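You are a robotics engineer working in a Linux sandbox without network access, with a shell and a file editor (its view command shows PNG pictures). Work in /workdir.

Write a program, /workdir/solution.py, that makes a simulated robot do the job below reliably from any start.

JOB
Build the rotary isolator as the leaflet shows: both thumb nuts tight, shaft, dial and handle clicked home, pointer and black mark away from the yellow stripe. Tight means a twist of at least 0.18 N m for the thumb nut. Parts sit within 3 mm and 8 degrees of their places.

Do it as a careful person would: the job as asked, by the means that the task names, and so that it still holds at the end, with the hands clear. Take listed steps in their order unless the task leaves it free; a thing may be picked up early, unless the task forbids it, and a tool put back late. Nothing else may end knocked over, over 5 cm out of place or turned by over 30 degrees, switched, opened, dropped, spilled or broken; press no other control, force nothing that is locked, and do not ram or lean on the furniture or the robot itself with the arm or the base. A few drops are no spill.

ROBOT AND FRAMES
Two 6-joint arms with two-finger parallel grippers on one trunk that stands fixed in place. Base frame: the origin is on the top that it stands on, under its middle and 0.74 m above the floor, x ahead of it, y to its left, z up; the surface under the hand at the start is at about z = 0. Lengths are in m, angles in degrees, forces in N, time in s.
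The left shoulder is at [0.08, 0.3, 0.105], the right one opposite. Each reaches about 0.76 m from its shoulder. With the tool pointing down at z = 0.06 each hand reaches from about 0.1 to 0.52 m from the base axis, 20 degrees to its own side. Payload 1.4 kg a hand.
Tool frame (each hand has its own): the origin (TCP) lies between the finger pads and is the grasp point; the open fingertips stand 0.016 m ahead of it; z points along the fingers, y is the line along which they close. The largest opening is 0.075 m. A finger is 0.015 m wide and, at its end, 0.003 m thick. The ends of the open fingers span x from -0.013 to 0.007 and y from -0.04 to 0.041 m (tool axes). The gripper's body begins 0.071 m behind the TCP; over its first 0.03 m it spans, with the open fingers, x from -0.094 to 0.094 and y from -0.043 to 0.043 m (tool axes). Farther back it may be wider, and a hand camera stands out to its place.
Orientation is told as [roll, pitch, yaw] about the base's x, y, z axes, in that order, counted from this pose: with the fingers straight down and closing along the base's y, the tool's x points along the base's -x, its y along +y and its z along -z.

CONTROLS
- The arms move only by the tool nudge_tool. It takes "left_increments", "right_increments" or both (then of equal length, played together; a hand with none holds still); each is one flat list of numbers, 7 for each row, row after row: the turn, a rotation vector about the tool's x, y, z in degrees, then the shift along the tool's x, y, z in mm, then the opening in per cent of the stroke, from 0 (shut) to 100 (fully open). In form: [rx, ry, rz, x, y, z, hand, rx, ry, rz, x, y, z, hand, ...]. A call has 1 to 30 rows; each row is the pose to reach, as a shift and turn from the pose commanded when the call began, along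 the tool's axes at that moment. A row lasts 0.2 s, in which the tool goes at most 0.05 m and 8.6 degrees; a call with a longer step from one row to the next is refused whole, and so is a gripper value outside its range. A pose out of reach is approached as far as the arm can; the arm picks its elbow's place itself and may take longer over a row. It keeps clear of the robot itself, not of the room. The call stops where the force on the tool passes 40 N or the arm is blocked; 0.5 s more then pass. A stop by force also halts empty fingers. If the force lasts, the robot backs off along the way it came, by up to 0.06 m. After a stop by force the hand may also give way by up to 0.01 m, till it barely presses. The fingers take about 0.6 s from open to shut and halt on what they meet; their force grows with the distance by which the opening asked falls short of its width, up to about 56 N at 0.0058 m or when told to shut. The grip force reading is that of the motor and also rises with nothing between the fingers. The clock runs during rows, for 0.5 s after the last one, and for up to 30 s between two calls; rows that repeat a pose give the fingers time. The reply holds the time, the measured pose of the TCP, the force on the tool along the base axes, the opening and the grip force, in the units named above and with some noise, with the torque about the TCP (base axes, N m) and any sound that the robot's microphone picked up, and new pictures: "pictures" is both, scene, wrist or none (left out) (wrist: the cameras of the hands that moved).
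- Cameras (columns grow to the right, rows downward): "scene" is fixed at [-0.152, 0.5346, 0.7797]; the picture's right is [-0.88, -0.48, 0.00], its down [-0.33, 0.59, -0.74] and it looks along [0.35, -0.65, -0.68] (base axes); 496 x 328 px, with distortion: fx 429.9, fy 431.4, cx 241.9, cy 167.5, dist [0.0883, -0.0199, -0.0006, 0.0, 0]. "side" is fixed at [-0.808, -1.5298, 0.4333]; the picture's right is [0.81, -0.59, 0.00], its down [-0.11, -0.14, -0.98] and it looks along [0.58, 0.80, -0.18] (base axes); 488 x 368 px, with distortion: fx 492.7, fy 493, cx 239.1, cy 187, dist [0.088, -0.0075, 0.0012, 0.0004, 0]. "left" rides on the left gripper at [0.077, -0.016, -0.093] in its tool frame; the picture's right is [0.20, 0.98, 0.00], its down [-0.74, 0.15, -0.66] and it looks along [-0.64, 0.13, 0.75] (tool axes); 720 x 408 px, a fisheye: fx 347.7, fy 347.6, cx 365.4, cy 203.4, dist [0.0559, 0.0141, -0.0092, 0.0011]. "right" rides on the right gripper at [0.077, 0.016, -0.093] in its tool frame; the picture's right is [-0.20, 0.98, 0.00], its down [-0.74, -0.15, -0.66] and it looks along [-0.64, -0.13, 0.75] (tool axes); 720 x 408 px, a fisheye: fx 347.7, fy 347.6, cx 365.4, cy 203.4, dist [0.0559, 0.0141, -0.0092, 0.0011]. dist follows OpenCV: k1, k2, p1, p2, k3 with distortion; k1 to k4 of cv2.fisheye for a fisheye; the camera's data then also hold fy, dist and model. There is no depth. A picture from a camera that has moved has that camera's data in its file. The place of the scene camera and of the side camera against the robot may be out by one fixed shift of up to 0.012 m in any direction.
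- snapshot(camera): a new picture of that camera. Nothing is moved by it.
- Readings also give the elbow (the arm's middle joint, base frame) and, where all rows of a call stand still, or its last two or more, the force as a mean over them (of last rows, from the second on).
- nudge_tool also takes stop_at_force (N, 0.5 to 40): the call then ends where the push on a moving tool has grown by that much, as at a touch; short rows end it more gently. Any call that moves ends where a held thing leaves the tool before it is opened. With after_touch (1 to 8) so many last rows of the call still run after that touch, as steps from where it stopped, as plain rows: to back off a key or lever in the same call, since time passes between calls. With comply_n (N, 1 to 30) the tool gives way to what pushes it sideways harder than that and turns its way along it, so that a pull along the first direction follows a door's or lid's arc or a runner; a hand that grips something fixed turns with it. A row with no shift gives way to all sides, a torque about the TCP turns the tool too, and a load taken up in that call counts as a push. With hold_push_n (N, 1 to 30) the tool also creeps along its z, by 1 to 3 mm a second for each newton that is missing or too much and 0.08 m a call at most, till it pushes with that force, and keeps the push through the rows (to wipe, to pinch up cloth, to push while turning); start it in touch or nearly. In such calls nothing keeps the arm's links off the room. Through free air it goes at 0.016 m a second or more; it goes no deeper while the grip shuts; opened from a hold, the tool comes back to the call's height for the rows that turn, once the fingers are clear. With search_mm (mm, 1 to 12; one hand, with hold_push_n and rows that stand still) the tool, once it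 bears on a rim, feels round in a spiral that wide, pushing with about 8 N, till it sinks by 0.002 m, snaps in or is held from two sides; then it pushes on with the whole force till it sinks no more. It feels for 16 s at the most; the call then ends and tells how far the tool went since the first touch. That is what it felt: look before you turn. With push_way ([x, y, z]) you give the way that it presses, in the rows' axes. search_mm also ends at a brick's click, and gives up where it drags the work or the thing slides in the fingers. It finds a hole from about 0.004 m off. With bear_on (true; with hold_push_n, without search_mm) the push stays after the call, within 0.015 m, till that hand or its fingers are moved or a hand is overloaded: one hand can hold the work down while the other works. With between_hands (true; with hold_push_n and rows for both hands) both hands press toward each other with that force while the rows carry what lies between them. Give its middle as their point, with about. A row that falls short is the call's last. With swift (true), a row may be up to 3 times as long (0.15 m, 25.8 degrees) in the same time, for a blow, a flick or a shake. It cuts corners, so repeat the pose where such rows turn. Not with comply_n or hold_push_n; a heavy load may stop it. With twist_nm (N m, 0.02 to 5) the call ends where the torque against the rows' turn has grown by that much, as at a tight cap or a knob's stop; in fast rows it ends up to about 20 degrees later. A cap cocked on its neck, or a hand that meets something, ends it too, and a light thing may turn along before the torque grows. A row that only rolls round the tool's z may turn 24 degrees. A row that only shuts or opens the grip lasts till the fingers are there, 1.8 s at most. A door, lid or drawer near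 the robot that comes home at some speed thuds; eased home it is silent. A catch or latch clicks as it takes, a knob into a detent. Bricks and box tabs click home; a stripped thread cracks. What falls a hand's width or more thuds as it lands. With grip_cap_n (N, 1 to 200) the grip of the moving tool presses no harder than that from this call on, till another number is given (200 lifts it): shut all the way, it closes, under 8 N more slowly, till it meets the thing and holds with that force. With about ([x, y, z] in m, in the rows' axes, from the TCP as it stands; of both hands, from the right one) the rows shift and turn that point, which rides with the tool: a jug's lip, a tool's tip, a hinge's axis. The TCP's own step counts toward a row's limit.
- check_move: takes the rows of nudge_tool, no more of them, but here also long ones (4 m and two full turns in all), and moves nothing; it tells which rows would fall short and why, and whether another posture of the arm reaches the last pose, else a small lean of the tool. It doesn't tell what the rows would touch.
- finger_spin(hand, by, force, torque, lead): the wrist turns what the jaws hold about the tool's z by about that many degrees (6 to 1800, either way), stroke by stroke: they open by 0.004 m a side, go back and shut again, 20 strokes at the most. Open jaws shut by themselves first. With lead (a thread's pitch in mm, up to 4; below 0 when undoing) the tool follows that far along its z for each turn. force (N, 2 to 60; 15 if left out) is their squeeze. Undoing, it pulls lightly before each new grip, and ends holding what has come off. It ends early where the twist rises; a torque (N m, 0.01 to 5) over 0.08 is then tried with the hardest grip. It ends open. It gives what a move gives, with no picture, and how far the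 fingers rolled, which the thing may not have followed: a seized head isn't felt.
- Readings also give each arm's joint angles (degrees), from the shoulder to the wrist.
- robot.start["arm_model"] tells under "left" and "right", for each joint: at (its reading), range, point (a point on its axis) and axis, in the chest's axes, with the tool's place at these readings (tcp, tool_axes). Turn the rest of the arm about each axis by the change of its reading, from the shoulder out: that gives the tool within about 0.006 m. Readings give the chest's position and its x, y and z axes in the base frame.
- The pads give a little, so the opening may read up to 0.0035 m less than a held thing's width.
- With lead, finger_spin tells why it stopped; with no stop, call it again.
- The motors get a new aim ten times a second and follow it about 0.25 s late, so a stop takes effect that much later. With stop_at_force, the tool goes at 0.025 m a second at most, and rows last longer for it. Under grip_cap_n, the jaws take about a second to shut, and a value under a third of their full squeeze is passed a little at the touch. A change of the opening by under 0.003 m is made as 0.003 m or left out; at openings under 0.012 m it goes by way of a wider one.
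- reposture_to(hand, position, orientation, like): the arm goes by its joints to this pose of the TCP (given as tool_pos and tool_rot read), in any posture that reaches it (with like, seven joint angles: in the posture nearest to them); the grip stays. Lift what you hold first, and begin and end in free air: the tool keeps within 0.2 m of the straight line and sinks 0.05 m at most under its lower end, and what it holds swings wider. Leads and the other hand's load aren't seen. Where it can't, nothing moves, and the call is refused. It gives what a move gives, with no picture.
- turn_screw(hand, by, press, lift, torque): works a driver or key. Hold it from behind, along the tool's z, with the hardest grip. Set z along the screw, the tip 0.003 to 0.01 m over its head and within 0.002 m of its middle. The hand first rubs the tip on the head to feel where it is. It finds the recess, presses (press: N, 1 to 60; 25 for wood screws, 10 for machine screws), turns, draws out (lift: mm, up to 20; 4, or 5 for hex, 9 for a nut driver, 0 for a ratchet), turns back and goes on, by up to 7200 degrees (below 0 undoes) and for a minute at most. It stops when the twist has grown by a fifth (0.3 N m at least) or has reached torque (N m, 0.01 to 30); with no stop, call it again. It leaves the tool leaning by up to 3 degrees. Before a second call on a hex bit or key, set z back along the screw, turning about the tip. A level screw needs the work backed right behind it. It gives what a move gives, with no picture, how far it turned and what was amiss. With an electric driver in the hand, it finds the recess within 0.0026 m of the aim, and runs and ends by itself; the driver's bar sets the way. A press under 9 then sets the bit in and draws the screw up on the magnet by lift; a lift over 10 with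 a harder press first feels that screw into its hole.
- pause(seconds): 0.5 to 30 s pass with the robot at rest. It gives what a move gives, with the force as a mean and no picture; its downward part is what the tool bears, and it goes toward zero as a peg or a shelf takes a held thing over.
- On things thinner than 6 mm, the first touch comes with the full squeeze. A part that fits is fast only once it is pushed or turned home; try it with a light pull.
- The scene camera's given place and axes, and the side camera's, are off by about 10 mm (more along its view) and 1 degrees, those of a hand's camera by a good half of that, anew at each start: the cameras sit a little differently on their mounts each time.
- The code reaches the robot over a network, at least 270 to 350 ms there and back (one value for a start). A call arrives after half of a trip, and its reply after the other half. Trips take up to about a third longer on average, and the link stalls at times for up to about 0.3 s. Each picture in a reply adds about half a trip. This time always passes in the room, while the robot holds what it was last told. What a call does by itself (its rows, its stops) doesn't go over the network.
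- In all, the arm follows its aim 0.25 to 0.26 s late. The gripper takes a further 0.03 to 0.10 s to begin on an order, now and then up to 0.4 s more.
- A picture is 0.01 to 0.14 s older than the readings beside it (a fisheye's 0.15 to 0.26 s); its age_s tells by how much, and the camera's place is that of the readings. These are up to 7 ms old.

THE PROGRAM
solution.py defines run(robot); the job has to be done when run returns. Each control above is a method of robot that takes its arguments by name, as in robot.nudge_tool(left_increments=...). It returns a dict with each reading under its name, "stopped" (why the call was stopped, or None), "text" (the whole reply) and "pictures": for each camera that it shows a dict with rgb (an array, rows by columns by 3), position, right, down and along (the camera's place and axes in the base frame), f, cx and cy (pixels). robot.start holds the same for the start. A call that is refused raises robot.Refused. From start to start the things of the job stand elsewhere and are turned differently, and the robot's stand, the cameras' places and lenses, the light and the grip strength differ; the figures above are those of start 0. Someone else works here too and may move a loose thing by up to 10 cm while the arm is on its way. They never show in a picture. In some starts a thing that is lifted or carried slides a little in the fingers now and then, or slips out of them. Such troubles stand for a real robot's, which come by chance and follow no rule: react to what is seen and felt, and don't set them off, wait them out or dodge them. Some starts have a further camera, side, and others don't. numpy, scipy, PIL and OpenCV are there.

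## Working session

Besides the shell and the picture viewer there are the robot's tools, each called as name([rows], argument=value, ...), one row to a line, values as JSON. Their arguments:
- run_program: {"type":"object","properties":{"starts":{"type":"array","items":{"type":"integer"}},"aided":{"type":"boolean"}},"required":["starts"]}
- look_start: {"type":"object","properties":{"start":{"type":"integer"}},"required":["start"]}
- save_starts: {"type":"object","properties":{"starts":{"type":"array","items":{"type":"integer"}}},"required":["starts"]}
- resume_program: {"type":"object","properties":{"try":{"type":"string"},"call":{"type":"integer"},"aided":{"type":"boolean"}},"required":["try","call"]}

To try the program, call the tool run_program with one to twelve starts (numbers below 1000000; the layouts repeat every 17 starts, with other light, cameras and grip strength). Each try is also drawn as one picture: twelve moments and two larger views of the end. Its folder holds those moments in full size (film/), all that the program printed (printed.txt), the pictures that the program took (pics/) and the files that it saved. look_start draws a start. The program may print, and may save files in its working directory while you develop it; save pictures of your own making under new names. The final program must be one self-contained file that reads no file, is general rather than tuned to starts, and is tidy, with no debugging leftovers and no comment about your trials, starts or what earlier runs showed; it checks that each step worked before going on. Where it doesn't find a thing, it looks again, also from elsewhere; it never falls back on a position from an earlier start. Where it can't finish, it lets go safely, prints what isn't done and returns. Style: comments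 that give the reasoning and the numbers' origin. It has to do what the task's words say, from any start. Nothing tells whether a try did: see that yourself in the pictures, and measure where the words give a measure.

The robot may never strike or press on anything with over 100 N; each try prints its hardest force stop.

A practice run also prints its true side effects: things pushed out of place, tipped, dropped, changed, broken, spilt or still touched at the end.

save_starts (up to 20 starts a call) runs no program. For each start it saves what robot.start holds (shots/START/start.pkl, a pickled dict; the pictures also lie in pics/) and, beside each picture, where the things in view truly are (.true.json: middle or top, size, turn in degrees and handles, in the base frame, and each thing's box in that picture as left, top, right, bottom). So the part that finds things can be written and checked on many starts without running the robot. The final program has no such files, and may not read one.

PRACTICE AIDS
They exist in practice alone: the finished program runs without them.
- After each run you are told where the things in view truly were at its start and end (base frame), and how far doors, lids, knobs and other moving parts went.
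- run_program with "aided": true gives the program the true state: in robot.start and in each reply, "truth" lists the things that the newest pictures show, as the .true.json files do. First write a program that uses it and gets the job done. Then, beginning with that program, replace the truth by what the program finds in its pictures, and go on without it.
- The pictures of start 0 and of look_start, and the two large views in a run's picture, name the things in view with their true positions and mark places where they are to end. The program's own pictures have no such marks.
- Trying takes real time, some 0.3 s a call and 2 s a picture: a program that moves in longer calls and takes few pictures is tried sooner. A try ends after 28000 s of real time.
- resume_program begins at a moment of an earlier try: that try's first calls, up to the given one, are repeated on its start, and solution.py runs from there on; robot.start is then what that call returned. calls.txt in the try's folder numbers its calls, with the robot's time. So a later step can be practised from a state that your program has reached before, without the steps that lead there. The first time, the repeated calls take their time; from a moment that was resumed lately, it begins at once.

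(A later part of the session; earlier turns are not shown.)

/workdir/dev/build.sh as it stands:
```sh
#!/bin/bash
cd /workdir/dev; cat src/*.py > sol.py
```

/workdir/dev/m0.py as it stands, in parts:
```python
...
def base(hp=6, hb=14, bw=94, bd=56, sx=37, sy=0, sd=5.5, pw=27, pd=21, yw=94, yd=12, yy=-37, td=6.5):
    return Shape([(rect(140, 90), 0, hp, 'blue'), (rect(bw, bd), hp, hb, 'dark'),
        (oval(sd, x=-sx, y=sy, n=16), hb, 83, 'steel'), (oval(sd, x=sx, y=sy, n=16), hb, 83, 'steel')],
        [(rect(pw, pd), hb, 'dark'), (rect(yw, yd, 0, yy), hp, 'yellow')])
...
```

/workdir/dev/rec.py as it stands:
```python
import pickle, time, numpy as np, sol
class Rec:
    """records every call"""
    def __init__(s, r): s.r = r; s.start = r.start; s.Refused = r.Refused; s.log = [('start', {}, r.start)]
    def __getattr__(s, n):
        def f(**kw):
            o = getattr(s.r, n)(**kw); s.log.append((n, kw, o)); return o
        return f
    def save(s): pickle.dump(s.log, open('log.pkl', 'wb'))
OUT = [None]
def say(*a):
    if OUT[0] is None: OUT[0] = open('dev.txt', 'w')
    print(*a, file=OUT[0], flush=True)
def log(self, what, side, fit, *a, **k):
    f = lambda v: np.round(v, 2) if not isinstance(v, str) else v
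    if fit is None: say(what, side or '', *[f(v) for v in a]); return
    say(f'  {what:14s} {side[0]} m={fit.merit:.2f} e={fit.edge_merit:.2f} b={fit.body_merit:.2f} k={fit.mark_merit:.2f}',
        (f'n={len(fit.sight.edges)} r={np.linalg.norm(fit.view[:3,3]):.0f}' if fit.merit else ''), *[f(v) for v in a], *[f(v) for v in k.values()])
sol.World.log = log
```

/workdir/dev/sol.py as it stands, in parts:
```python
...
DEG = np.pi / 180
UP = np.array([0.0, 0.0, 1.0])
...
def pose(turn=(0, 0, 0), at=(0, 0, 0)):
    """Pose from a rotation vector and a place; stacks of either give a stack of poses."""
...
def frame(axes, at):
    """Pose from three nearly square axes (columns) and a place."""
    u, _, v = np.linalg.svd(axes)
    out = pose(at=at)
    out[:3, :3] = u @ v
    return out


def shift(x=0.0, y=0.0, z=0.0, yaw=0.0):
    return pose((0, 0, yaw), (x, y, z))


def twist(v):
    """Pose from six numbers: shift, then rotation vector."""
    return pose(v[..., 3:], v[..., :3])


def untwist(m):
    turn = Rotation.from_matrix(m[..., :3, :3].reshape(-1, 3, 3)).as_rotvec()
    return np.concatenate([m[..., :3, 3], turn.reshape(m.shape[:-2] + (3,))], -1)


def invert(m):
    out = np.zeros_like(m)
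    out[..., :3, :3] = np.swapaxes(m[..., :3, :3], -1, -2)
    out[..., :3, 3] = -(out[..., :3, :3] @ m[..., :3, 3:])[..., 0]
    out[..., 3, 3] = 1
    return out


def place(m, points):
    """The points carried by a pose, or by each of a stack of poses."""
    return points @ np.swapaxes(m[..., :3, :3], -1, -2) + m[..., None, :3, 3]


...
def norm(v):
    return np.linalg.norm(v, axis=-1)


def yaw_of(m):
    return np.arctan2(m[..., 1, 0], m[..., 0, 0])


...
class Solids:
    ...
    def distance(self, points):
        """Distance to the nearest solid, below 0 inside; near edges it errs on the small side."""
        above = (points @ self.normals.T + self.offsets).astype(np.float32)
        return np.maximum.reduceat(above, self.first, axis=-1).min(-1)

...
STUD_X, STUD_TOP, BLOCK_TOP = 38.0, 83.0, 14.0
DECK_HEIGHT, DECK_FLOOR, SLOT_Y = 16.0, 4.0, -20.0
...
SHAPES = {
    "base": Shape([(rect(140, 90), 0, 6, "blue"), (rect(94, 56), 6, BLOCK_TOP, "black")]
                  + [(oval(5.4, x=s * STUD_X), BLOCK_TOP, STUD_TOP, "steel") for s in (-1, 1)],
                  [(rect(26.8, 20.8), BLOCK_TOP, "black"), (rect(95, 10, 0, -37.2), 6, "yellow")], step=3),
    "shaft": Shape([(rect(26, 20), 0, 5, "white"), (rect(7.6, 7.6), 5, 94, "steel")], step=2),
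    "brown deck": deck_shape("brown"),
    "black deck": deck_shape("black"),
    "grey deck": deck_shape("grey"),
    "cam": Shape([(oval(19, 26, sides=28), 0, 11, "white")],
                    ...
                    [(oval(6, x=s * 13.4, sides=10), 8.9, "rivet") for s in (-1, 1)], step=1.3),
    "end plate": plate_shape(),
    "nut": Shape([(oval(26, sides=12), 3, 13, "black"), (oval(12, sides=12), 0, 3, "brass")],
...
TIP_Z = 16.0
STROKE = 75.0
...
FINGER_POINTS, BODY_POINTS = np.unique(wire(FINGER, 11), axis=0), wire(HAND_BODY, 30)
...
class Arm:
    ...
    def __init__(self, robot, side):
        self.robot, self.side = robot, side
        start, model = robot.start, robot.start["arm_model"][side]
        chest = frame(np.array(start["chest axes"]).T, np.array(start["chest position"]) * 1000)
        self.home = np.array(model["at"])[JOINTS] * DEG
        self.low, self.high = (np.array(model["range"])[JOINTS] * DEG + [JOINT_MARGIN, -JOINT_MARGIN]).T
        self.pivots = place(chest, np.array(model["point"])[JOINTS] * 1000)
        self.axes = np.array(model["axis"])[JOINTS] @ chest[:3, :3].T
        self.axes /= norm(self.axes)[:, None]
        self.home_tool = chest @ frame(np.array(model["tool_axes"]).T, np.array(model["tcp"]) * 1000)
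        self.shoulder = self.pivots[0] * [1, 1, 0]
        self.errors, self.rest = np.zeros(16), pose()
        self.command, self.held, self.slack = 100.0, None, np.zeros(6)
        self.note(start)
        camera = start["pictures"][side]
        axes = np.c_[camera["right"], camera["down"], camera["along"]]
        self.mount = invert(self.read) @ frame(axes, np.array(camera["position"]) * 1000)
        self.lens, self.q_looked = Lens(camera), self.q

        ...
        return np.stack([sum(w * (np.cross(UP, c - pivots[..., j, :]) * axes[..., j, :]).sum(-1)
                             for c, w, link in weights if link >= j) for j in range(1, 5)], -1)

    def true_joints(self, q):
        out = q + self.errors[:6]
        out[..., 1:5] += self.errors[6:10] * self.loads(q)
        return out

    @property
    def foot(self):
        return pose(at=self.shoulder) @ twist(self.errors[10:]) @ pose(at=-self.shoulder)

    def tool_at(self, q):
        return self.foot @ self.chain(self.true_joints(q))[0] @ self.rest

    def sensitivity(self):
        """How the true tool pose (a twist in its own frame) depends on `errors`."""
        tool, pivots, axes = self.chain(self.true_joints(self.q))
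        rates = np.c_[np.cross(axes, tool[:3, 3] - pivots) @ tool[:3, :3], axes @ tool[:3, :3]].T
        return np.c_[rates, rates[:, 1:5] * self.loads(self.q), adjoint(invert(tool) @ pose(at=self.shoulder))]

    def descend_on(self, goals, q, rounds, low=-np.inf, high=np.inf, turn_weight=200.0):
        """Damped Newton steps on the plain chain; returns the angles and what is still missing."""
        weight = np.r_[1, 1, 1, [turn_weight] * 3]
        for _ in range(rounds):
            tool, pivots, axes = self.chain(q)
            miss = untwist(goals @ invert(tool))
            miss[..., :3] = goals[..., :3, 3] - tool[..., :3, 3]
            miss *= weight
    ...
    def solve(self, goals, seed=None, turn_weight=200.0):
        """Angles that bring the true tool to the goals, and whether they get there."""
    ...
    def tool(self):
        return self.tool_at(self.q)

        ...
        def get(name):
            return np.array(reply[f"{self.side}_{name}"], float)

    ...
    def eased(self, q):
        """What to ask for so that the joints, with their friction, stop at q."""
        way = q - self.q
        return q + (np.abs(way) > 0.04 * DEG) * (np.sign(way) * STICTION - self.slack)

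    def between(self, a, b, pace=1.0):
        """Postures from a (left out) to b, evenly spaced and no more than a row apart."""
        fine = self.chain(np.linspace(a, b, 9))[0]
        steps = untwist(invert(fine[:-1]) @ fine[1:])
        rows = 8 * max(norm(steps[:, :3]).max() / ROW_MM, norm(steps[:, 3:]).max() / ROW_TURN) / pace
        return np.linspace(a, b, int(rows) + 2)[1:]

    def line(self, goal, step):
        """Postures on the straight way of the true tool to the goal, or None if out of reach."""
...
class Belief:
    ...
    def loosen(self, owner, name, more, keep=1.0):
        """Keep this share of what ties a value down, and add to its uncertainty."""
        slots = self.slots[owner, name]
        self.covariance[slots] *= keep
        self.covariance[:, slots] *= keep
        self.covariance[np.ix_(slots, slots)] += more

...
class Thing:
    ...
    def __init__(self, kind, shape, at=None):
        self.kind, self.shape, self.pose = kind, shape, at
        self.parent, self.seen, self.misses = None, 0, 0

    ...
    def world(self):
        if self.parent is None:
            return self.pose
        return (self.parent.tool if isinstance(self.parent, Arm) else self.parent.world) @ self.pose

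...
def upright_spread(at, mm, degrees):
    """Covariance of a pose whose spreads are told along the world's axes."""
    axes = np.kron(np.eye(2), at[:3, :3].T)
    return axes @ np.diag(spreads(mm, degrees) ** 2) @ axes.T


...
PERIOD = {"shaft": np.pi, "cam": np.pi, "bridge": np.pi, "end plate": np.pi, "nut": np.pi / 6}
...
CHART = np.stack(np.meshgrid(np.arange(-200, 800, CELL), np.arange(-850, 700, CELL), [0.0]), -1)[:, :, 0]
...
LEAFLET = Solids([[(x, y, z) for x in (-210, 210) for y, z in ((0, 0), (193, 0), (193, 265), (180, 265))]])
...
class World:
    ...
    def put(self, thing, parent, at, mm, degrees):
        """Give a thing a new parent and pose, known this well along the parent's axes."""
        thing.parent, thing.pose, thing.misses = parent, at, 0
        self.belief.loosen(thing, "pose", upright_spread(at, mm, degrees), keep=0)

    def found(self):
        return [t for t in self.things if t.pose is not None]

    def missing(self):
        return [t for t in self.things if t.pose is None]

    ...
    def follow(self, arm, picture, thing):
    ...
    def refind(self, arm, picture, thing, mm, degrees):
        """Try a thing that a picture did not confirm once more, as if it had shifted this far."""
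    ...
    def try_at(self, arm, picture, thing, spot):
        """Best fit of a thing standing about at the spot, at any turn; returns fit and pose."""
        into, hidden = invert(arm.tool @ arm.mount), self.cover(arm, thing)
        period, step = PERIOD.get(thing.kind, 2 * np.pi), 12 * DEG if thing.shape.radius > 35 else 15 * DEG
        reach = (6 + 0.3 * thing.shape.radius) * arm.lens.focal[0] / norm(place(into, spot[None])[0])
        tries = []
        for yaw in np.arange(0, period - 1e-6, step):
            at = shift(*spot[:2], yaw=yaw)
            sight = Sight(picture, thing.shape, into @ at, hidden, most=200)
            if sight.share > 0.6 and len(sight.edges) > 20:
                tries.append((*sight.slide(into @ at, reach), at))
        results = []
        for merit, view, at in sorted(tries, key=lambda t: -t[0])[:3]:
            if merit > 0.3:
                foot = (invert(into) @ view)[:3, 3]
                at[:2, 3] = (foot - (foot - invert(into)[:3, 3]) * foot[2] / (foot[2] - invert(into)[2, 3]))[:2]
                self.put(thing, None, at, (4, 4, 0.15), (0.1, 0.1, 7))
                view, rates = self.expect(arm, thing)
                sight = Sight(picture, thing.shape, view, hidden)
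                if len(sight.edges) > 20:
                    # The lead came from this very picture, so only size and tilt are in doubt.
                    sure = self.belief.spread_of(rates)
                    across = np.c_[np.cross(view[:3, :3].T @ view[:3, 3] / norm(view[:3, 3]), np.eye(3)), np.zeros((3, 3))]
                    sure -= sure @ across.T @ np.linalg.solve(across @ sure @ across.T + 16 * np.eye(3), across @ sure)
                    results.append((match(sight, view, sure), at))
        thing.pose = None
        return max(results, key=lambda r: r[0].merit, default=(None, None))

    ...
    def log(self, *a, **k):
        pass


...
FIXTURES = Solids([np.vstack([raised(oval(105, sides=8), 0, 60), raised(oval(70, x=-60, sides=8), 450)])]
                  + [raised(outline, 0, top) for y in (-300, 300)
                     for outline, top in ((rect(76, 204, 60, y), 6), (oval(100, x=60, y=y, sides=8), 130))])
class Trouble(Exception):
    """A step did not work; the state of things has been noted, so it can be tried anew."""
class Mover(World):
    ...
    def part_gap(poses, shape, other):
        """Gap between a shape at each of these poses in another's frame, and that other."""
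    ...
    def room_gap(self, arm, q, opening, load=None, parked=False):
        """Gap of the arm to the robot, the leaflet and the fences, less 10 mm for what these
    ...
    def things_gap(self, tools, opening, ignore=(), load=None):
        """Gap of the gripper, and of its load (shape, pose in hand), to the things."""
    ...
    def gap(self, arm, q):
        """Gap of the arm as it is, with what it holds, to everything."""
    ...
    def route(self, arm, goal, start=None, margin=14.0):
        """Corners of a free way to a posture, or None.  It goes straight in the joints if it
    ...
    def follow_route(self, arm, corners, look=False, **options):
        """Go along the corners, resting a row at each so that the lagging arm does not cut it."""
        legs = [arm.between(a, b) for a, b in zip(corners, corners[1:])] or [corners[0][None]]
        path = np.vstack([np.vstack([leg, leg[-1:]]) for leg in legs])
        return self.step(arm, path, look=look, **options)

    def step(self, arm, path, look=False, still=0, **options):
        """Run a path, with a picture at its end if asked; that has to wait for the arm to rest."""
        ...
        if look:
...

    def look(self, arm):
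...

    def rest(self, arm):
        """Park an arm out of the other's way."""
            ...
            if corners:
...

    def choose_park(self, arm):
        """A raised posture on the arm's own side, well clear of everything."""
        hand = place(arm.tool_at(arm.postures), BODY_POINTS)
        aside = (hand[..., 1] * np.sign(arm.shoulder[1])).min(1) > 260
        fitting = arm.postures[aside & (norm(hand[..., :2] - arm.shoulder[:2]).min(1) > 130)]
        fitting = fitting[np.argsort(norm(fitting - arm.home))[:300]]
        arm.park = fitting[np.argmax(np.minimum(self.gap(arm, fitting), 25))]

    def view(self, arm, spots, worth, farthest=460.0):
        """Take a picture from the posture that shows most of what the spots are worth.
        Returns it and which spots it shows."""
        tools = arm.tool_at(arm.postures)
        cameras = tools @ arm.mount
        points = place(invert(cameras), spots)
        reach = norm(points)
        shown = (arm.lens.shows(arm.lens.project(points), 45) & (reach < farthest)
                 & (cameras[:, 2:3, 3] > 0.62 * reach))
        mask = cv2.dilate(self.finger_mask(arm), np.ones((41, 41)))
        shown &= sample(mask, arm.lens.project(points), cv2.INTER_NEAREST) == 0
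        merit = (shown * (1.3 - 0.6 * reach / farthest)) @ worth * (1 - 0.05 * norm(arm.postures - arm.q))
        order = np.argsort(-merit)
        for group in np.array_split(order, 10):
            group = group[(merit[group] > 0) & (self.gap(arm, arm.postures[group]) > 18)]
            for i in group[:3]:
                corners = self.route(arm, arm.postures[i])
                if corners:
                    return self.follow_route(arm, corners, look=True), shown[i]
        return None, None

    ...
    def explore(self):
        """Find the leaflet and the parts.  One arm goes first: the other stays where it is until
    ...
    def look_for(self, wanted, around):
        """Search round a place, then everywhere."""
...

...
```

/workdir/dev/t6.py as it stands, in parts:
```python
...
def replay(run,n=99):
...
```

```bash
cd /workdir/dev; cat > src/g_hands.py <<'E'


# --------------------------------------------------------------------------- picking and placing

PAD_POINTS = np.array([(x, 0, z) for x in np.linspace(-7, 6.5, 10) for z in np.linspace(-8, TIP_Z + 0.5, 25)])
SPARE = 16.0                                    # how much wider than a part the fingers come down
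LET_GO = 4.5                                    # and how much wider they leave it


class Grip:
    """A way to hold a part: `tool` is the tool's pose in the part's frame.  The camera's side of
    the hand faces `heading`, and the hand leans to that side by `lean`.  The pads cover the part
    from height `low` to `high`, with the middle of what they cover at `x`."""

    def __init__(self, x, heading, lean, width, low, high, cost):
        turned = pose((np.pi, 0, 0)) @ pose((0, -lean * DEG, 0))
        pad = place(turned, PAD_POINTS)
        lift = low - pad[:, 2].min()
        middle = pad[pad[:, 2] + lift < high, 0].mean()
        self.tool = shift(x, yaw=heading * DEG) @ shift(-middle, 0, lift) @ turned
        self.width, self.low, self.cost = width, low, cost + abs(lean) / 25
        self.name = (x, heading, lean)


def grips(headings, width, low, high, x=0.0, cost=0.0, leans=(0, 10, 20, 30, -10)):
    return [Grip(x, heading, lean, width, low, high, cost) for heading in headings for lean in leans]


# A deck is taken by an end block, since its floor is thin, and best with its length toward the
# camera.  The fingertips stay 3.5 mm or more over whatever the part rests on.
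DECK_GRIPS = [g for s in (1, -1) for g in grips([90 + 90 * s], 56, 5, 16, 37 * s)
              + grips([90 - 90 * s], 56, 5, 16, 37 * s, cost=3, leans=(0, 10, 20))]
GRIPS = {
    "shaft": grips((0, 90, 180, 270), 7.6, 32, 94),
    "brown deck": DECK_GRIPS, "black deck": DECK_GRIPS, "grey deck": DECK_GRIPS,
    "end plate": grips((0, 180), 56, 3.5, 13),
    "cam": grips((90, 270), 19, 3.5, 11) + grips((0, 180), 26, 3.5, 11, cost=0.5),
    "bridge": grips((90, 270), 36, 3.6, 8.9, leans=(0, 10, 20, 25, 30, 35, 40)) + grips((0, 180), 8.9, 3.5, 8.9),
    "nut": grips(range(0, 360, 30), 25.2, 3.8, 13, leans=(0, 15, 30)),
    "dial": grips((0, 90, 180, 270), 56, 13, 24),
    "handle": grips((90, 270), 12, 15, 29) + grips((0, 180), 38, 3.5, 12, cost=1),
}


class Handler(Mover):
    """Takes parts from the table and sets them down, straight from above."""

    def descents(self, arm, tools, rise, opening, needed, ignore=(), load=None):
        """Cost of coming straight down by `rise` onto each of the tool poses, with at least the
        `needed` gap to the things; infinite where that can't be done."""
        cost = np.zeros(len(tools))
        rise, opening = np.broadcast_arrays(rise, opening, cost)[:2]
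        q = arm.solve(tools)[0]
        for share in (0, 1, 0.15, 0.4, 0.7):
            for width in np.unique(opening[np.isfinite(cost)]):
                i = np.flatnonzero(np.isfinite(cost) & (opening == width))
                at = pose(at=np.outer(share * rise[i], UP)) @ tools[i]
                there, reached = arm.solve(at, q[i])
                # Leave the joints some play, for a closer look will shift the pose a little.
                play = np.minimum(there - arm.low, arm.high - there).min(1) / DEG
                cost[i[~reached | (play < 1)]] = np.inf
                keep = np.isfinite(cost[i])
                if keep.any():
                    i, at, there, play = i[keep], at[keep], there[keep], play[keep]
                    room = self.room_gap(arm, there, width, load, parked=True)
                    near = self.things_gap(at, width, ignore, load) - needed
                    floor = place(at, BODY_POINTS)[..., 2].min(1) - 8
                    worst = np.minimum(np.minimum(room, near), floor)
                    cost[i] += np.where(worst < 0, np.inf, 0.6 / (1 + np.abs(worst) / 2) + 0.6 / play)
        return cost

    @staticmethod
    def open_for(grip):
        return min(grip.width + SPARE, STROKE)

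    @staticmethod
    def rise_for(thing, grip):
        return thing.shape.top - grip.low + 20

    def grip_costs(self, arm, thing, places, choice):
        """Cost of each grip (columns) on the thing if it stood at each of the places (rows)."""
        tools = (places[:, None] @ np.array([g.tool for g in choice])).reshape(-1, 4, 4)
        rise, opening, own = np.tile([(self.rise_for(thing, g), self.open_for(g), g.cost) for g in choice],
                                     (len(places), 1)).T
        return (self.descents(arm, tools, rise, opening, 3.0, [thing]) + own).reshape(len(places), -1)

    def travel(self, arm, goal, **options):
        """Go by a free route to a pose of the tool, and take a picture there."""
        self.rest(self.other(arm))
        q, reached = arm.solve(goal)
        corners = self.route(arm, q) if reached else None
        if corners is None:
            raise Trouble(f"the {arm.side} arm finds no free way")
        return self.follow_route(arm, corners, look=True, **options)

    def slide(self, arm, goal, step=8.0, **options):
        """Go straight to a pose of the tool, by `step` a row."""
        path = arm.line(goal, step)
        if path is None:
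            raise Trouble(f"the {arm.side} arm is at the end of its reach")
        return self.step(arm, path, **options)

    def settle(self, arm, goal, points, within, tries=4):
        """Work off what friction leaves of a move, till these points of the tool's frame are
        sideways within so many millimetres of where they are at the goal."""
        for attempt in range(tries + 1):
            off = norm((place(arm.tool, points) - place(goal, points)) * [1, 1, 0.4]).max()
            self.log("settle", None, None, off, untwist(invert(goal) @ arm.tool) * [1, 1, 1, 57, 57, 57])
            if off < within or attempt == tries:
                return off
            self.step(arm, arm.between(arm.q, arm.eased(arm.solve(goal, arm.q)[0]), pace=0.2), still=1)

    def lose(self, thing):
        """Note that a thing is not where it was thought to be."""
        for arm in self.arms:
            if arm.held is thing:
                arm.held, thing.pose = None, thing.world
        thing.last, thing.parent, thing.pose = thing.pose[:3, 3], None, None

    def confirm(self, arm, picture, thing):
        """Make sure of a loose thing in a picture from just above it."""
        if not self.refind(arm, picture, thing, (6, 6, 0), (0, 0, 10)):
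            self.lose(thing)
            raise Trouble(f"the {thing.kind} is no longer where it was seen")

    def pick(self, arm, thing, grip):
        rise, opening = self.rise_for(thing, grip), self.open_for(grip)
        planned, tips = thing.world, np.array([[0, s * grip.width / 2, TIP_Z] for s in (1, -1)])

        def goal(height=0.0):
            return shift(z=height) @ thing.world @ grip.tool

        self.confirm(arm, self.travel(arm, goal(rise), opening=opening), thing)
        change = untwist(invert(planned) @ thing.world)
        if norm(change[:3]) > 8 or norm(change[3:]) > 8 * DEG:
            raise Trouble(f"the {thing.kind} lies otherwise than it was thought to")
        # Half way down the picture is sharper, and the fingers still stand over the part.
        self.slide(arm, goal(rise - 16), still=1)
        self.settle(arm, goal(rise - 16), tips, 1.5, tries=1)
        self.confirm(arm, self.look(arm), thing)
        self.slide(arm, goal(1.0), step=6.0, still=1)
        self.settle(arm, goal(), tips, 0.7, tries=3)
        self.step(arm, arm.q[None], still=5, opening=0.0)
        self.log("shut", None, None, arm.opening, arm.reply[f"{arm.side}_grip_force"])
        if not grip.width - 4.5 < arm.opening < grip.width + 2.5:
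            self.step(arm, arm.q[None], still=4, opening=opening)
            self.slide(arm, goal(rise))
            raise Trouble(f"the fingers did not close on the {thing.kind} as they should")
        # The closing fingers centre the part and turn it square to them.
        in_hand = invert(arm.tool) @ thing.world
        off = untwist(in_hand @ grip.tool)
        self.put(thing, arm, twist(-off * [0, 1, 0, 1, 0, 1]) @ in_hand, (0.7, 0.4, 0.7), (0.7, 1.0, 1.5))
        arm.held, arm.width = thing, arm.opening
        self.check_load(arm, self.slide(arm, shift(z=max(rise - 10, 22)) @ arm.tool, look=True))

    def check_load(self, arm, picture):
        """Make sure that a part is still in the fingers, where it may slide and swivel."""
        thing = arm.held
        if arm.opening < arm.width - 3:
            self.lose(thing)
            raise Trouble(f"the {thing.kind} slipped out of the fingers")
        if thing not in self.fits:
            self.belief.loosen(thing, "pose", upright_spread(thing.pose, (3, 0.4, 3), (1.5, 8, 3)))
            self.follow(arm, picture, thing)
        self.log("held", None, None, untwist(thing.pose) * [1, 1, 1, 57.3, 57.3, 57.3])
        if thing not in self.fits:
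            raise Trouble(f"the {thing.kind} can't be made out in the fingers")

    def let_go(self, arm, rise, parent, at, mm, degrees):
        """Open a little, note where the part stays, and go straight up; returns a picture."""
        thing, arm.held = arm.held, None
        self.put(thing, parent, at, mm, degrees)
        self.step(arm, arm.q[None], still=3, opening=arm.width + 1.5 + LET_GO)
        return self.slide(arm, shift(z=rise) @ arm.tool, look=True)

    def set_down(self, arm, at):
        thing = arm.held

        def goal(height):
            return shift(z=height) @ at @ invert(thing.pose)

        self.check_load(arm, self.travel(arm, goal(18)))
        self.slide(arm, goal(3), step=5.0, still=1)
        self.settle(arm, goal(3), place(thing.pose, thing.shape.corners), 1.5, tries=2)
        self.slide(arm, goal(-1.5), step=1.5, still=1, pressing=True)
        stands = shift(*thing.world[:2, 3], yaw=yaw_of(thing.world))
        self.confirm(arm, self.let_go(arm, thing.shape.top + 18, None, stands, (2, 2, 0.15), (0.1, 0.1, 3)), thing)

    def free_places(self, thing, count=500):
        """Poses on the bare table with room for the fingers round the thing."""
        cells = CHART[self.table]
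        cells = cells[np.min([norm(cells - a.shoulder) for a in self.arms], axis=0) < 480]
        places = pose(np.outer(self.random.uniform(-np.pi, np.pi, count), UP), self.random.choice(cells, count))
        corners = place(places, thing.shape.ring)
        room = np.minimum(FIXTURES.distance(corners + UP).min(1),
                          -(corners[..., :2] @ self.fences[:, :2].T + self.fences[:, 2]).max((1, 2)))
        if self.leaflet is not None:
            room = np.minimum(room, LEAFLET.distance(place(invert(self.leaflet), corners + UP)).min(1))
        for other in self.found():
            if other is not thing:
                room = np.minimum(room, self.part_gap(invert(other.world) @ places, thing.shape, other.shape))
        return places[room > 22]

    def move_over(self, thing, wanted):
        """Bring a part to a place where one of the `wanted` grips (arm: {grip: cost}) can take it,
        or failing that nearer to the base."""
        places = self.free_places(thing)
        after = 50 + norm(places[:, :3, 3] - self.base.world[:3, 3]) / 10
        for arm, choice in wanted.items():
            after = np.minimum(after, (self.grip_costs(arm, thing, places, list(choice)) + list(choice.values())).min(1))
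        after += norm(places[:, :3, 3] - thing.world[:3, 3]) / 400
        places, after = places[np.argsort(after)], np.sort(after)
        options = []
        for arm in self.arms:
            if arm.held is thing:
                held = Grip(0, 0, 0, arm.width + 1.5, 0, 99, 0)
                held.tool = invert(thing.pose)
                options.append((0.0, arm, held))
            elif thing.parent is None:
                costs = self.grip_costs(arm, thing, thing.world[None], GRIPS[thing.kind])[0]
                options += [(costs[i], arm, GRIPS[thing.kind][i]) for i in np.argsort(costs)[:8] if costs[i] < np.inf]
        best = (np.inf,)
        for cost, arm, grip in sorted(options, key=lambda o: o[0]):
            if len(places) and cost + after[0] < best[0]:
                total = cost + after + self.grip_costs(arm, thing, places, [grip])[:, 0]
                if total.min() < best[0]:
                    best = total.min(), arm, grip, places[total.argmin()]
        if best[0] == np.inf:
            raise Trouble(f"no hand can get at the {thing.kind}")
        _, arm, grip, at = best
        self.log("move", None, None, thing.kind, arm.side, grip.name, best[0], at[:2, 3], yaw_of(at) / DEG)
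        if arm.held is not thing:
            self.pick(arm, thing, grip)
        self.set_down(arm, at)
E
cat > src/h_job.py <<'E'


# --------------------------------------------------------------------------- the job

SHAFT_FOOT, SHAFT_TOP, PLATE_TOP = 8.0, 102.0, 67.0


class Step:
    """One part to fit: its seat on the base, and the heights of its foot, falling, at which it
    meets something that it has to pass over or go into."""

    def __init__(self, kind, x, y, z, entries):
        self.kind, self.seat, self.entries, self.thing = kind, shift(x, y, z), [e - z for e in entries], None


def leaflet_steps():
    steps = [Step("shaft", 0, 0, SHAFT_FOOT, [BLOCK_TOP])]
    for level, colour in enumerate(("brown", "black", "grey")):
        z = BLOCK_TOP + level * DECK_HEIGHT
        steps += [Step(f"{colour} deck", 0, 0, z, [SHAFT_TOP, STUD_TOP]),
                  Step("cam", 0, 0, z + DECK_FLOOR, [SHAFT_TOP]),
                  Step("bridge", 0, SLOT_Y, z + DECK_FLOOR, [z + DECK_FLOOR + 3])]
    return steps + [Step("end plate", 0, 0, BLOCK_TOP + 3 * DECK_HEIGHT, [SHAFT_TOP, STUD_TOP]),
                    Step("nut", -STUD_X, 0, PLATE_TOP, [STUD_TOP]), Step("nut", STUD_X, 0, PLATE_TOP, [STUD_TOP]),
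                    Step("dial", 0, 0, PLATE_TOP, [SHAFT_TOP, PLATE_TOP + 4.7]),
                    Step("handle", 0, 0, PLATE_TOP + 24, [SHAFT_TOP])]


class Builder(Handler):
    """Fetches the parts and fits them onto the base."""

    def __init__(self, robot):
        super().__init__(robot)
        self.steps = leaflet_steps()

    def rise_over(self, step):
        """Height over its seat from which a part comes straight down."""
        top = STUD_TOP if step.kind in ("shaft", "bridge", "nut") else SHAFT_TOP
        return top + 12 - step.seat[2, 3]

    def fitting_costs(self, arm, step, tools, widths):
        """Cost of fitting the part with the tool at each of these poses in its frame, and the
        seat for each: the cheapest of the turns at which the part is the same."""
        period = PERIOD.get(step.kind, 2 * np.pi)
        seats = step.seat @ pose(np.outer(np.arange(0, 2 * np.pi - 0.01, period), UP))
        goals = (self.base.world @ seats[:, None] @ tools).reshape(-1, 4, 4)
        openings = np.tile(np.asarray(widths) + LET_GO, len(seats))
        loose = [t for t in self.found() if t.kind == step.kind and t.parent is None]
        costs = self.descents(arm, goals, self.rise_over(step), openings, 0.8, loose).reshape(len(seats), -1)
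        return costs.min(0), seats[costs.argmin(0)]

    def wanted_grips(self, step):
        """For each arm, the grips with which it can fit the part, with their costs."""
        wanted, choice = {}, GRIPS[step.kind]
        for arm in self.arms:
            costs = self.fitting_costs(arm, step, np.array([g.tool for g in choice]), [g.width for g in choice])[0]
            if np.isfinite(costs).any():
                wanted[arm] = {g: c for g, c in zip(choice, costs) if c < np.inf}
        if not wanted:
            raise Trouble(f"no hand can bring the {step.kind} to its place")
        return wanted

    def loose_part(self, kind):
        """A part of this kind that is not built in yet; it is searched for if need be."""
        def candidates():
            return [t for t in self.found() if t.kind == kind and t.parent is not self.base]

        if not candidates():
            self.look_for(candidates, next(t.last for t in self.missing() if t.kind == kind))
        if not candidates():
            raise Trouble(f"the {kind} is nowhere to be seen")
        return min(candidates(), key=lambda t: (t.parent is None, norm(t.middle - self.arms[0].shoulder)))

    def fetch(self, step):
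        """Get the part into a hand in such a way that it can be fitted; returns arm and seat."""
        for _ in range(6):
            thing, wanted = self.loose_part(step.kind), self.wanted_grips(step)
            if thing.parent is not None:
                arm = thing.parent
                cost, seat = self.fitting_costs(arm, step, invert(thing.pose)[None], [arm.width + 1.5])
                if cost[0] < np.inf:
                    return arm, seat[0]
                self.move_over(thing, wanted)
                continue
            options = [(cost + choice[grip], arm, grip) for arm, choice in wanted.items()
                       for grip, cost in zip(choice, self.grip_costs(arm, thing, thing.world[None], list(choice))[0])]
            cost, arm, grip = min(options, key=lambda o: o[0])
            self.log("fetch", None, None, step.kind, arm.side, grip.name, cost, len(options))
            if cost < np.inf:
                self.pick(arm, thing, grip)
            else:
                self.move_over(thing, wanted)
        raise Trouble(f"no fit grip on the {step.kind} was got")

    def check_both(self, arm, picture):
        """Make sure of the part in the fingers and of the base under it."""
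        self.check_load(arm, picture)
        if not self.refind(arm, picture, self.base, (4, 4, 0), (0, 0, 4)):
            if not any(t.parent is self.base for t in self.fits):
                raise Trouble("the base can't be made out")

    def fit(self, arm, step, seat):
        thing = arm.held
        foot = place(thing.pose, thing.shape.corners[thing.shape.corners[:, 2] == 0])

        def goal(height):
            return self.base.world @ shift(z=height) @ seat @ invert(thing.pose)

        def offset():
            return untwist(invert(self.base.world @ seat) @ thing.world) * [1, 1, 1, 57.3, 57.3, 57.3]

        self.check_both(arm, self.travel(arm, goal(self.rise_over(step))))
        for entry in step.entries:
            for attempt in range(4):
                if offset()[2] > entry + 16:
                    self.settle(arm, goal(offset()[2]), foot, 1.2, tries=2)
                self.slide(arm, goal(entry + 5), step=6.0, still=1)
                self.settle(arm, goal(entry + 3), foot, 1.0, tries=2)
                self.check_both(arm, self.look(arm))
                self.settle(arm, goal(entry + 2), foot, 0.4, tries=5)
                self.slide(arm, goal(entry - 3), step=1.3, still=1, pressing=True)
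                self.log("entry", None, None, entry, offset(), arm.force)
                if offset()[2] < entry - 1.2:
                    break
            else:
                raise Trouble(f"the {step.kind} does not go on")
        self.finish(arm, step, seat, goal, offset)
E
sed -i 's/self.parent, self.seen, self.misses = None, 0, 0/self.parent, self.seen, self.misses = None, 0, 0\n        self.last = np.zeros(3)                 # where it was before it went missing/' src/e_world.py
sed -i 's/self.command, self.held, self.slack = 100.0, None, np.zeros(6)/self.command, self.held, self.width, self.slack = 100.0, None, 0.0, np.zeros(6)/' src/c_arm.py
sed -i 's/                thing.pose = None$/                thing.last, thing.pose = thing.pose[:3, 3], None/' src/f_moves.py; tail -4 src/f_moves.py
./build.sh
cat >> rec.py <<'E'
import os, sys, traceback
np.set_printoptions(linewidth=200, suppress=True, precision=2)
def checkpoint(job, name):
    R = job.robot; job.robot = None
    for a in job.arms: a.robot = None
    fits, job.fits = job.fits, {}
    n = getattr(R, 'base_calls', 0) + len(R.log) - 1
    pickle.dump((n, job), open(f'ck_{name}.pkl', 'wb')); say('CHECKPOINT', name, n); print('ck', name, n, end='; ')
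    job.robot, job.fits = R, fits
    for a in job.arms: a.robot = R
def restore(R, path):
    n, job = pickle.load(open(path, 'rb')); job.robot = R
    if R is not None: R.base_calls = n
    for a in job.arms: a.robot = R
    return job
E
cat > t9.py <<'E'
# offline: planning on a replayed survey
import sys,time,rec,sol,t6
from sol import *
t6.Mover=Builder
w=t6.replay(sys.argv[1]); rec.OUT[0]=sys.stdout; w.surveyed=True
if w.base.pose is None: w.put(w.base,None,shift(295,-150,0,-90*DEG),1,1)
for a in w.arms: a.q=a.home; w.choose_park(a); print((a.park/DEG).round(),w.gap(a,np.array([a.park,a.home])))
for s in w.steps:
    t0=time.time()
    try: W=w.wanted_grips(s)
    except Trouble as e: print(e); W={}
    t=next(t for t in w.things if t.kind==s.kind and t.parent is None)
    if t.pose is not None:
      print(s.kind,'%.1fs'%(time.time()-t0),{a.side:[(g.name,round(c+g.cost,1),round(float(p),1)) for (g,c),p in sorted(zip(ch.items(),w.grip_costs(a,t,t.world[None],list(ch))[0]),key=lambda x:x[0][1]+x[0][0].cost)[:6]] for a,ch in W.items()})
    w.put(t,w.base,s.seat,1,1)
E
python t9.py 008_start2 | sed 's/np.float64//g'
```

```text
        """A loose thing that pictures fail to show where it should be is missing again."""
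        for thing in self.found():
            if thing.parent is None and thing.misses >= min(misses, thing.seen):
                thing.last, thing.pose = thing.pose[:3, 3], None
008_start2 13 pics 11 s
 shift [ -0.8 -18.1] turn -2.9 scale 0.995 missing []
   base:0/-0(6) shaft:0/0(3) brown:0/-0(4) black:1/0(4) grey :1/0(4) end p:1/-1(3) dial:1/-0(4) handl:1/-0(4) cam:0/-0(5) cam:0/-0(5) cam:1/-0(3) bridg:1/-0(5) bridg:0/-0(5) bridg:0/-0(5) nut:1/1(4) nut:0/-2(5)
   leaflet middle 575 -71 yaw -87
[ -5.  11.  93.  82. 112. -19.] [30. 30.]
[-15.   7.  99.  65.  72.  30.] [-22.1  30. ]
shaft 0.1s {'right': [((0.0, 90, 0), (0.7), 0.5), ((0.0, 270, 0), (0.7), 0.5), ((0.0, 90, 10), (0.8), 0.9), ((0.0, 270, 10), (0.8), 0.9), ((0.0, 180, 0), (1.0), 0.6), ((0.0, 0, 0), (1.0), inf)], 'left': [((0.0, 180, 30), (1.6), inf), ((0.0, 0, 30), (1.6), 1.5)]}
brown deck 0.1s {'right': [((-37, 0, 0), (0.7), 0.4), ((37, 180, 0), (0.7), 0.5), ((-37, 0, 10), (1.0), 0.9), ((37, 180, -10), (1.0), inf), ((37, 0, 0), (3.6), 3.7), ((37, 0, 10), (4.0), 5.0)], 'left': [((-37, 180, 20), (4.7), inf)]}
cam 0.2s {'right': [((0.0, 90, 0), (1.2), 0.6), ((0.0, 270, 0), (1.2), inf), ((0.0, 90, 10), (1.4), inf), ((0.0, 270, 10), (1.4), inf), ((0.0, 270, 20), (1.6), inf), ((0.0, 90, 20), (1.6), inf)], 'left': [((0.0, 0, 30), (2.7), inf), ((0.0, 180, 30), (2.7), inf)]}
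bridge 0.1s {'right': [((0.0, 90, 30), (2.3), 1.6), ((0.0, 270, 30), (2.3), inf), ((0.0, 90, 35), (2.5), 2.1), ((0.0, 270, 35), (2.5), inf), ((0.0, 90, 40), (2.6), inf), ((0.0, 270, 40), (2.6), inf)], 'left': [((0.0, 90, 40), (2.7), inf), ((0.0, 270, 40), (2.7), inf), ((0.0, 270, 35), (2.9), inf), ((0.0, 90, 35), (2.9), inf)]}
black deck 0.1s {'right': [((37, 180, 0), (0.7), inf), ((-37, 0, 0), (0.7), inf), ((-37, 0, 10), (1.0), 0.8), ((37, 180, -10), (1.0), inf), ((-37, 0, 20), (1.3), 1.2), ((-37, 0, 30), (1.7), 1.7)], 'left': [((-37, 180, 20), (4.7), inf)]}
cam 0.2s {'right': [((0.0, 90, 0), (1.0), inf), ((0.0, 270, 0), (1.0), inf), ((0.0, 90, 10), (1.3), inf), ((0.0, 270, 10), (1.3), inf), ((0.0, 90, 20), (1.6), inf), ((0.0, 270, 20), (1.6), inf)], 'left': [((0.0, 0, 30), (2.7), 2.4), ((0.0, 180, 30), (2.7), inf)]}
bridge 0.2s {'right': [((0.0, 90, 20), (1.9), 1.1), ((0.0, 270, 20), (1.9), 1.6), ((0.0, 90, 25), (2.1), 1.3), ((0.0, 270, 25), (2.1), inf), ((0.0, 90, 30), (2.3), 1.6), ((0.0, 270, 30), (2.3), inf)], 'left': [((0.0, 90, 40), (2.8), inf), ((0.0, 270, 40), (2.8), inf), ((0.0, 270, 35), (2.9), inf), ((0.0, 90, 35), (2.9), inf)]}
grey deck 0.1s {'right': [((37, 180, 0), (0.7), inf), ((-37, 0, 0), (0.8), inf), ((-37, 0, 10), (1.0), inf), ((37, 180, -10), (1.0), inf), ((-37, 0, 20), (1.4), inf), ((-37, 0, 30), (1.7), inf)], 'left': [((-37, 180, 20), (4.7), inf)]}
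cam 0.2s {'right': [((0.0, 90, 0), (1.0), inf), ((0.0, 270, 0), (1.0), 0.8), ((0.0, 90, 10), (1.3), inf), ((0.0, 270, 10), (1.3), 2.6), ((0.0, 90, 20), (1.6), inf), ((0.0, 270, 20), (1.6), inf)], 'left': [((0.0, 0, 30), (2.8), inf), ((0.0, 180, 30), (2.8), inf)]}
bridge 0.2s {'right': [((0.0, 90, 20), (2.0), 1.2), ((0.0, 270, 20), (2.0), inf), ((0.0, 90, 25), (2.1), 1.3), ((0.0, 270, 25), (2.1), inf), ((0.0, 90, 30), (2.3), 1.5), ((0.0, 270, 30), (2.3), inf)], 'left': [((0.0, 90, 40), (2.8), inf), ((0.0, 270, 40), (2.8), inf), ((0.0, 90, 35), (3.0), inf), ((0.0, 270, 35), (3.0), inf)]}
end plate 0.1s {'right': [((0.0, 0, 0), (0.7), inf), ((0.0, 180, 0), (0.7), 0.3), ((0.0, 180, 10), (1.0), 0.7), ((0.0, 0, 10), (1.0), inf), ((0.0, 0, -10), (1.1), inf), ((0.0, 180, -10), (1.1), 0.8)], 'left': [((0.0, 0, 30), (1.7), 1.5), ((0.0, 180, 30), (1.7), inf)]}
nut 1.8s {'right': [((0.0, 30, 0), (0.9), inf), ((0.0, 120, 0), (0.9), 0.3), ((0.0, 150, 0), (0.9), 0.5), ((0.0, 240, 0), (0.9), 0.3), ((0.0, 300, 0), (0.9), 0.8), ((0.0, 330, 0), (0.9), inf)], 'left': [((0.0, 0, 30), (1.9), inf), ((0.0, 30, 30), (1.9), inf), ((0.0, 60, 30), (1.9), inf), ((0.0, 90, 30), (1.9), inf), ((0.0, 120, 30), (1.9), inf), ((0.0, 150, 30), (1.9), inf)]}
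nut 1.6s {'right': [((0.0, 0, 0), (0.9), 0.5), ((0.0, 150, 0), (0.9), 0.8), ((0.0, 180, 0), (0.9), 0.3), ((0.0, 300, 0), (0.9), inf), ((0.0, 30, 0), (0.9), inf), ((0.0, 60, 0), (0.9), inf)], 'left': [((0.0, 0, 30), (2.0), inf), ((0.0, 30, 30), (2.0), inf), ((0.0, 60, 30), (2.0), inf), ((0.0, 90, 30), (2.0), inf), ((0.0, 120, 30), (2.0), inf), ((0.0, 150, 30), (2.0), inf)]}
dial 0.1s {'right': [((0.0, 0, 0), (0.9), 0.3), ((0.0, 0, 10), (1.1), 0.7), ((0.0, 180, -10), (1.1), inf), ((0.0, 180, 0), (1.2), inf), ((0.0, 0, 20), (1.4), 1.1), ((0.0, 0, 30), (1.8), 1.5)], 'left': [((0.0, 180, 30), (1.8), inf)]}
handle 0.2s {'right': [((0.0, 270, 10), (1.2), inf), ((0.0, 270, 0), (1.3), inf), ((0.0, 270, 20), (1.5), inf), ((0.0, 270, 30), (1.9), inf), ((0.0, 0, 0), (2.0), 1.4), ((0.0, 0, 10), (2.3), 1.7)], 'left': [((0.0, 180, 30), (3.0), inf)]}
```

```bash
cd /workdir/dev; python - <<'E'
import sys,time,rec,sol,t6
from sol import *
t6.Mover=Builder
w=t6.replay('008_start2'); w.surveyed=True
for a in w.arms: a.q=a.home
a=w.arms[1]
hand = place(a.tool_at(a.postures), BODY_POINTS); print(len(a.postures),((hand[...,1]).min(1)>260).sum(), (a.postures.min(0)/DEG),(a.postures.max(0)/DEG))
print(w.fences.round(2).tolist())
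E
```

```text
008_start2 13 pics 12 s
 shift [ -0.8 -18.1] turn -2.9 scale 0.995 missing []
   base:0/-0(6) shaft:0/0(3) brown:0/-0(4) black:1/0(4) grey :1/0(4) end p:1/-1(3) dial:1/-0(4) handl:1/-0(4) cam:0/-0(5) cam:0/-0(5) cam:1/-0(3) bridg:1/-0(5) bridg:0/-0(5) bridg:0/-0(5) nut:1/1(4) nut:0/-2(5)
   leaflet middle 575 -71 yaw -87
3459 1598 [-124.9  -50.    40.   -18.9   30.  -115. ] [125.   59.5 149.9  85.  149.9 115. ]
[[1.0, -0.02, -772.79], [-0.0, 1.0, -476.0], [-0.06, 1.0, -434.68], [1.0, -0.0, -766.0], [1.0, 0.03, -756.2], [0.71, -0.71, -987.83], [0.98, -0.22, -877.81], [-0.0, -1.0, -676.0], [0.04, -1.0, -675.38], [0.06, -1.0, -683.83], [0.04, -1.0, -675.52], [0.97, 0.24, -813.46], [0.71, 0.71, -840.04], [0.89, 0.45, -851.05], [0.96, 0.27, -820.73], [0.94, 0.35, -836.26], [1.0, 0.1, -777.32], [0.99, 0.16, -794.38]]
```

```bash
cd /workdir/dev; cat > ed.py <<'E'
def sub(f,pairs):
    s=open('/workdir/dev/src/'+f).read()
    for a,b in pairs:
        assert s.count(a)==1,(f,a,s.count(a))
        s=s.replace(a,b)
    open('/workdir/dev/src/'+f,'w').write(s)
def cut(f,a,b,new):
    s=open('/workdir/dev/src/'+f).read(); i=s.index(a); j=s.index(b,i) if b else len(s)
    open('/workdir/dev/src/'+f,'w').write(s[:i]+new+s[j:])
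E
python - <<'E'
from ed import *
cut('f_moves.py','    def choose_park','    def view(','''    def choose_park(self, arm):
        """A raised posture on the arm's own side, well clear of everything."""
        choice = np.vstack([arm.home, arm.postures])
        hand = place(arm.tool_at(choice), BODY_POINTS)
        aside = (hand[..., 1] * np.sign(arm.shoulder[1])).min(1) > 210
        choice = choice[aside & (norm(hand[..., :2] - arm.shoulder[:2]).min(1) > 130)]
        arm.park = choice[np.argmax(np.minimum(self.gap(arm, choice), 28) - norm(choice - arm.home))]

''')
cut('h_job.py','    def wanted_grips','    def loose_part','''    @property
    def fitter(self):
        return min(self.arms, key=lambda arm: norm(arm.shoulder - self.base.middle))

    def wanted_grips(self, step):
        """The grips with which the part can be fitted, with their costs."""
        choice = GRIPS[step.kind]
        costs = self.fitting_costs(step, np.array([g.tool for g in choice]), [g.width for g in choice])[0]
        if not np.isfinite(costs).any():
            raise Trouble(f"the hand can't bring the {step.kind} to its place")
        return {g: c for g, c in zip(choice, costs) if c < np.inf}

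''')
cut('h_job.py','    def fetch','    def check_both','''    def fetch(self, step):
        """Get the part into the fitting hand in such a way that it can be fitted; returns the seat."""
        arm = self.fitter
        for _ in range(6):
            thing, wanted = self.loose_part(step.kind), self.wanted_grips(step)
            if thing.parent is arm:
                cost, seat = self.fitting_costs(step, invert(thing.pose)[None], [arm.width + 1.5])
                if cost[0] < np.inf:
                    return seat[0]
            elif thing.parent is None:
                costs = self.grip_costs(arm, thing, thing.world[None], list(wanted))[0] + list(wanted.values())
                self.log("fetch", None, None, step.kind, list(wanted)[costs.argmin()].name, costs.min())
                if costs.min() < np.inf:
                    self.pick(arm, thing, list(wanted)[costs.argmin()])
                    continue
            self.move_over(thing, arm, wanted)
        raise Trouble(f"no fit grip on the {step.kind} was got")

''')
sub('h_job.py',[("def fitting_costs(self, arm, step,","def fitting_costs(self, step,"),("self.descents(arm, goals,","self.descents(self.fitter, goals,")])
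sub('g_hands.py',[("def move_over(self, thing, wanted):","def move_over(self, thing, taker, wanted):"),
('''one of the `wanted` grips (arm: {grip: cost}) can take it,
        or failing that nearer to the base."""''','''the taker gets it by one of the `wanted` grips (with
        their costs), or failing that nearer to the base."""'''),
('''        for arm, choice in wanted.items():
            after = np.minimum(after, (self.grip_costs(arm, thing, places, list(choice)) + list(choice.values())).min(1))
''','''        after = np.minimum(after, (self.grip_costs(taker, thing, places, list(wanted)) + list(wanted.values())).min(1))
''')])
open('src/h_job.py','a').write('''
    def finish(self, arm, step, seat, goal, offset):
        thing = arm.held
        if step.entries[-1] > 12:
            self.slide(arm, goal(4), step=5.0, still=1)
            self.log("down", None, None, offset(), arm.force)
        self.slide(arm, goal(-2), step=1.5, still=1, pressing=True)
        self.log("seat", None, None, offset(), arm.force, arm.reply["text"] if step.kind == "shaft" else "")
        if step.kind in ("shaft", "dial", "handle"):
            for force in (10, 20, 30):
                arm.play(arm.q[None], still=8, hold_push_n=force, push_way=(-arm.tool[2, :3]).round(3).tolist())
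                self.log("push", None, None, force, offset(), arm.force, arm.reply["text"])
                if "click" in arm.reply["text"]:
                    break
        picture = self.let_go(arm, min(self.rise_over(step), 60), self.base, seat, (0.4, 0.4, 1.5), (1, 1, 2))
        self.log("fitted", None, None, thing in self.fits, untwist(invert(seat) @ thing.pose) * [1, 1, 1, 57.3, 57.3, 57.3])
''')
E
./build.sh
cat > drive.py <<'E'
"""development driver: optional resume from a checkpoint, optional last step"""
import json, traceback, rec
from sol import *
def run(robot):
    cfg = json.load(open('/workdir/dev/cfg.json')); R = rec.Rec(robot)
    try:
        if cfg.get('ck'):
            job = rec.restore(R, '/workdir/runs/' + cfg['ck'])
            for new, old in zip(leaflet_steps(), job.steps): old.seat, old.entries = new.seat, new.entries
            for t in job.things: t.shape = SHAPES[t.kind]
        else:
            job = Builder(R); job.explore(); job.done = 0; rec.checkpoint(job, 'e')
        for step in job.steps[job.done:cfg.get('until', 99)]:
            for attempt in range(3):
                try:
                    rec.say('STEP', job.done, step.kind)
                    seat = job.fetch(step); rec.checkpoint(job, f'{job.done}h')
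                    job.fit(job.fitter, step, seat); break
                except Trouble as e:
                    print('TROUBLE', e); rec.say('TROUBLE', e)
            else: break
            job.done += 1; rec.checkpoint(job, f'{job.done}')
    except Exception: traceback.print_exc()
    R.save()
E
cat > /workdir/solution.py <<'E'
import sys; sys.path.insert(0, '/workdir/dev')
from drive import run
E
echo '{"until":4}' > cfg.json; sed -i 's/f = lambda v: np.round(v, 2) if not isinstance(v, str) else v/f = lambda v: np.round(v, 2) if not isinstance(v, (str, bool, tuple)) else v/' rec.py
```

```text
(no output)
```

run_program(starts=[2])

```text
start 2: the program ran to its end; ended at 101 s after 31 calls; force stops 0; side effects: none; picture: runs/010_start2/film.png
truly, at the start (base frame, m): contact deck middle [0.221, 0.074, 0.008], turned 133.0 degrees; contact bridge middle [0.216, -0.414, 0.005], turned 161.0 degrees; switch cam middle [0.405, -0.19, 0.006], turned -103.0 degrees; contact deck middle [0.358, -0.005, 0.008], turned -144.0 degrees; contact bridge middle [0.296, -0.477, 0.005], turned -156.0 degrees; switch cam middle [0.106, -0.2, 0.006], turned -140.0 degrees; contact deck middle [0.185, 0.213, 0.008], turned 38.0 degrees; contact bridge middle [0.253, -0.573, 0.005], turned -95.0 degrees; switch cam middle [0.145, -0.35, 0.006], turned -179.0 degrees; end plate middle [0.148, -0.105, 0.007], turned -103.0 degrees; square shaft middle [0.222, -0.043, 0.047], turned -123.0 degrees; thumb nut middle [0.164, -0.564, 0.007], turned 39.0 degrees; thumb nut middle [0.412, -0.257, 0.007], turned 59.0 degrees; dial plate middle [0.291, -0.317, 0.012], turned -157.0 degrees; switch handle middle [0.405, -0.447, 0.015], turned 124.0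 degrees; isolator base middle [0.295, -0.15, 0.042], turned -90.0 degrees
truly, at the end (base frame, m): contact deck middle [0.221, 0.074, 0.008], turned 133.0 degrees; contact bridge middle [0.216, -0.414, 0.005], turned 161.0 degrees; switch cam middle [0.405, -0.19, 0.006], turned -103.0 degrees; contact deck middle [0.358, -0.005, 0.008], turned -144.0 degrees; contact bridge middle [0.296, -0.477, 0.005], turned -156.0 degrees; switch cam middle [0.106, -0.2, 0.006], turned -140.0 degrees; contact deck middle [0.185, 0.213, 0.008], turned 38.0 degrees; contact bridge middle [0.253, -0.573, 0.005], turned -95.0 degrees; switch cam middle [0.145, -0.35, 0.006], turned -179.0 degrees; end plate middle [0.148, -0.105, 0.007], turned -103.0 degrees; square shaft middle [0.222, -0.043, 0.047], turned -123.0 degrees; thumb nut middle [0.164, -0.564, 0.007], turned 39.0 degrees; thumb nut middle [0.412, -0.257, 0.007], turned 59.0 degrees; dial plate middle [0.291, -0.317, 0.012], turned -157.0 degrees; switch handle middle [0.405, -0.447, 0.015], turned 124.0 degrees; isolator base middle [0.295, -0.15, 0.042], turned -90.0 degrees
Traceback (most recent call last):
  File "/workdir/dev/drive.py", line 12, in run
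    job = Builder(R); job.explore(); job.done = 0; rec.checkpoint(job, 'e')
                                                   ~~~~~~~~~~~~~~^^^^^^^^^^
  File "/workdir/dev/rec.py", line 26, in checkpoint
    n = getattr(R, 'base_calls', 0) + len(R.log) - 1
        ~~~~~~~~~~~~~~~~~~~~~~~~~~~~^~~~~~~~~~~~
TypeError: unsupported operand type(s) for +: 'function' and 'int'
```

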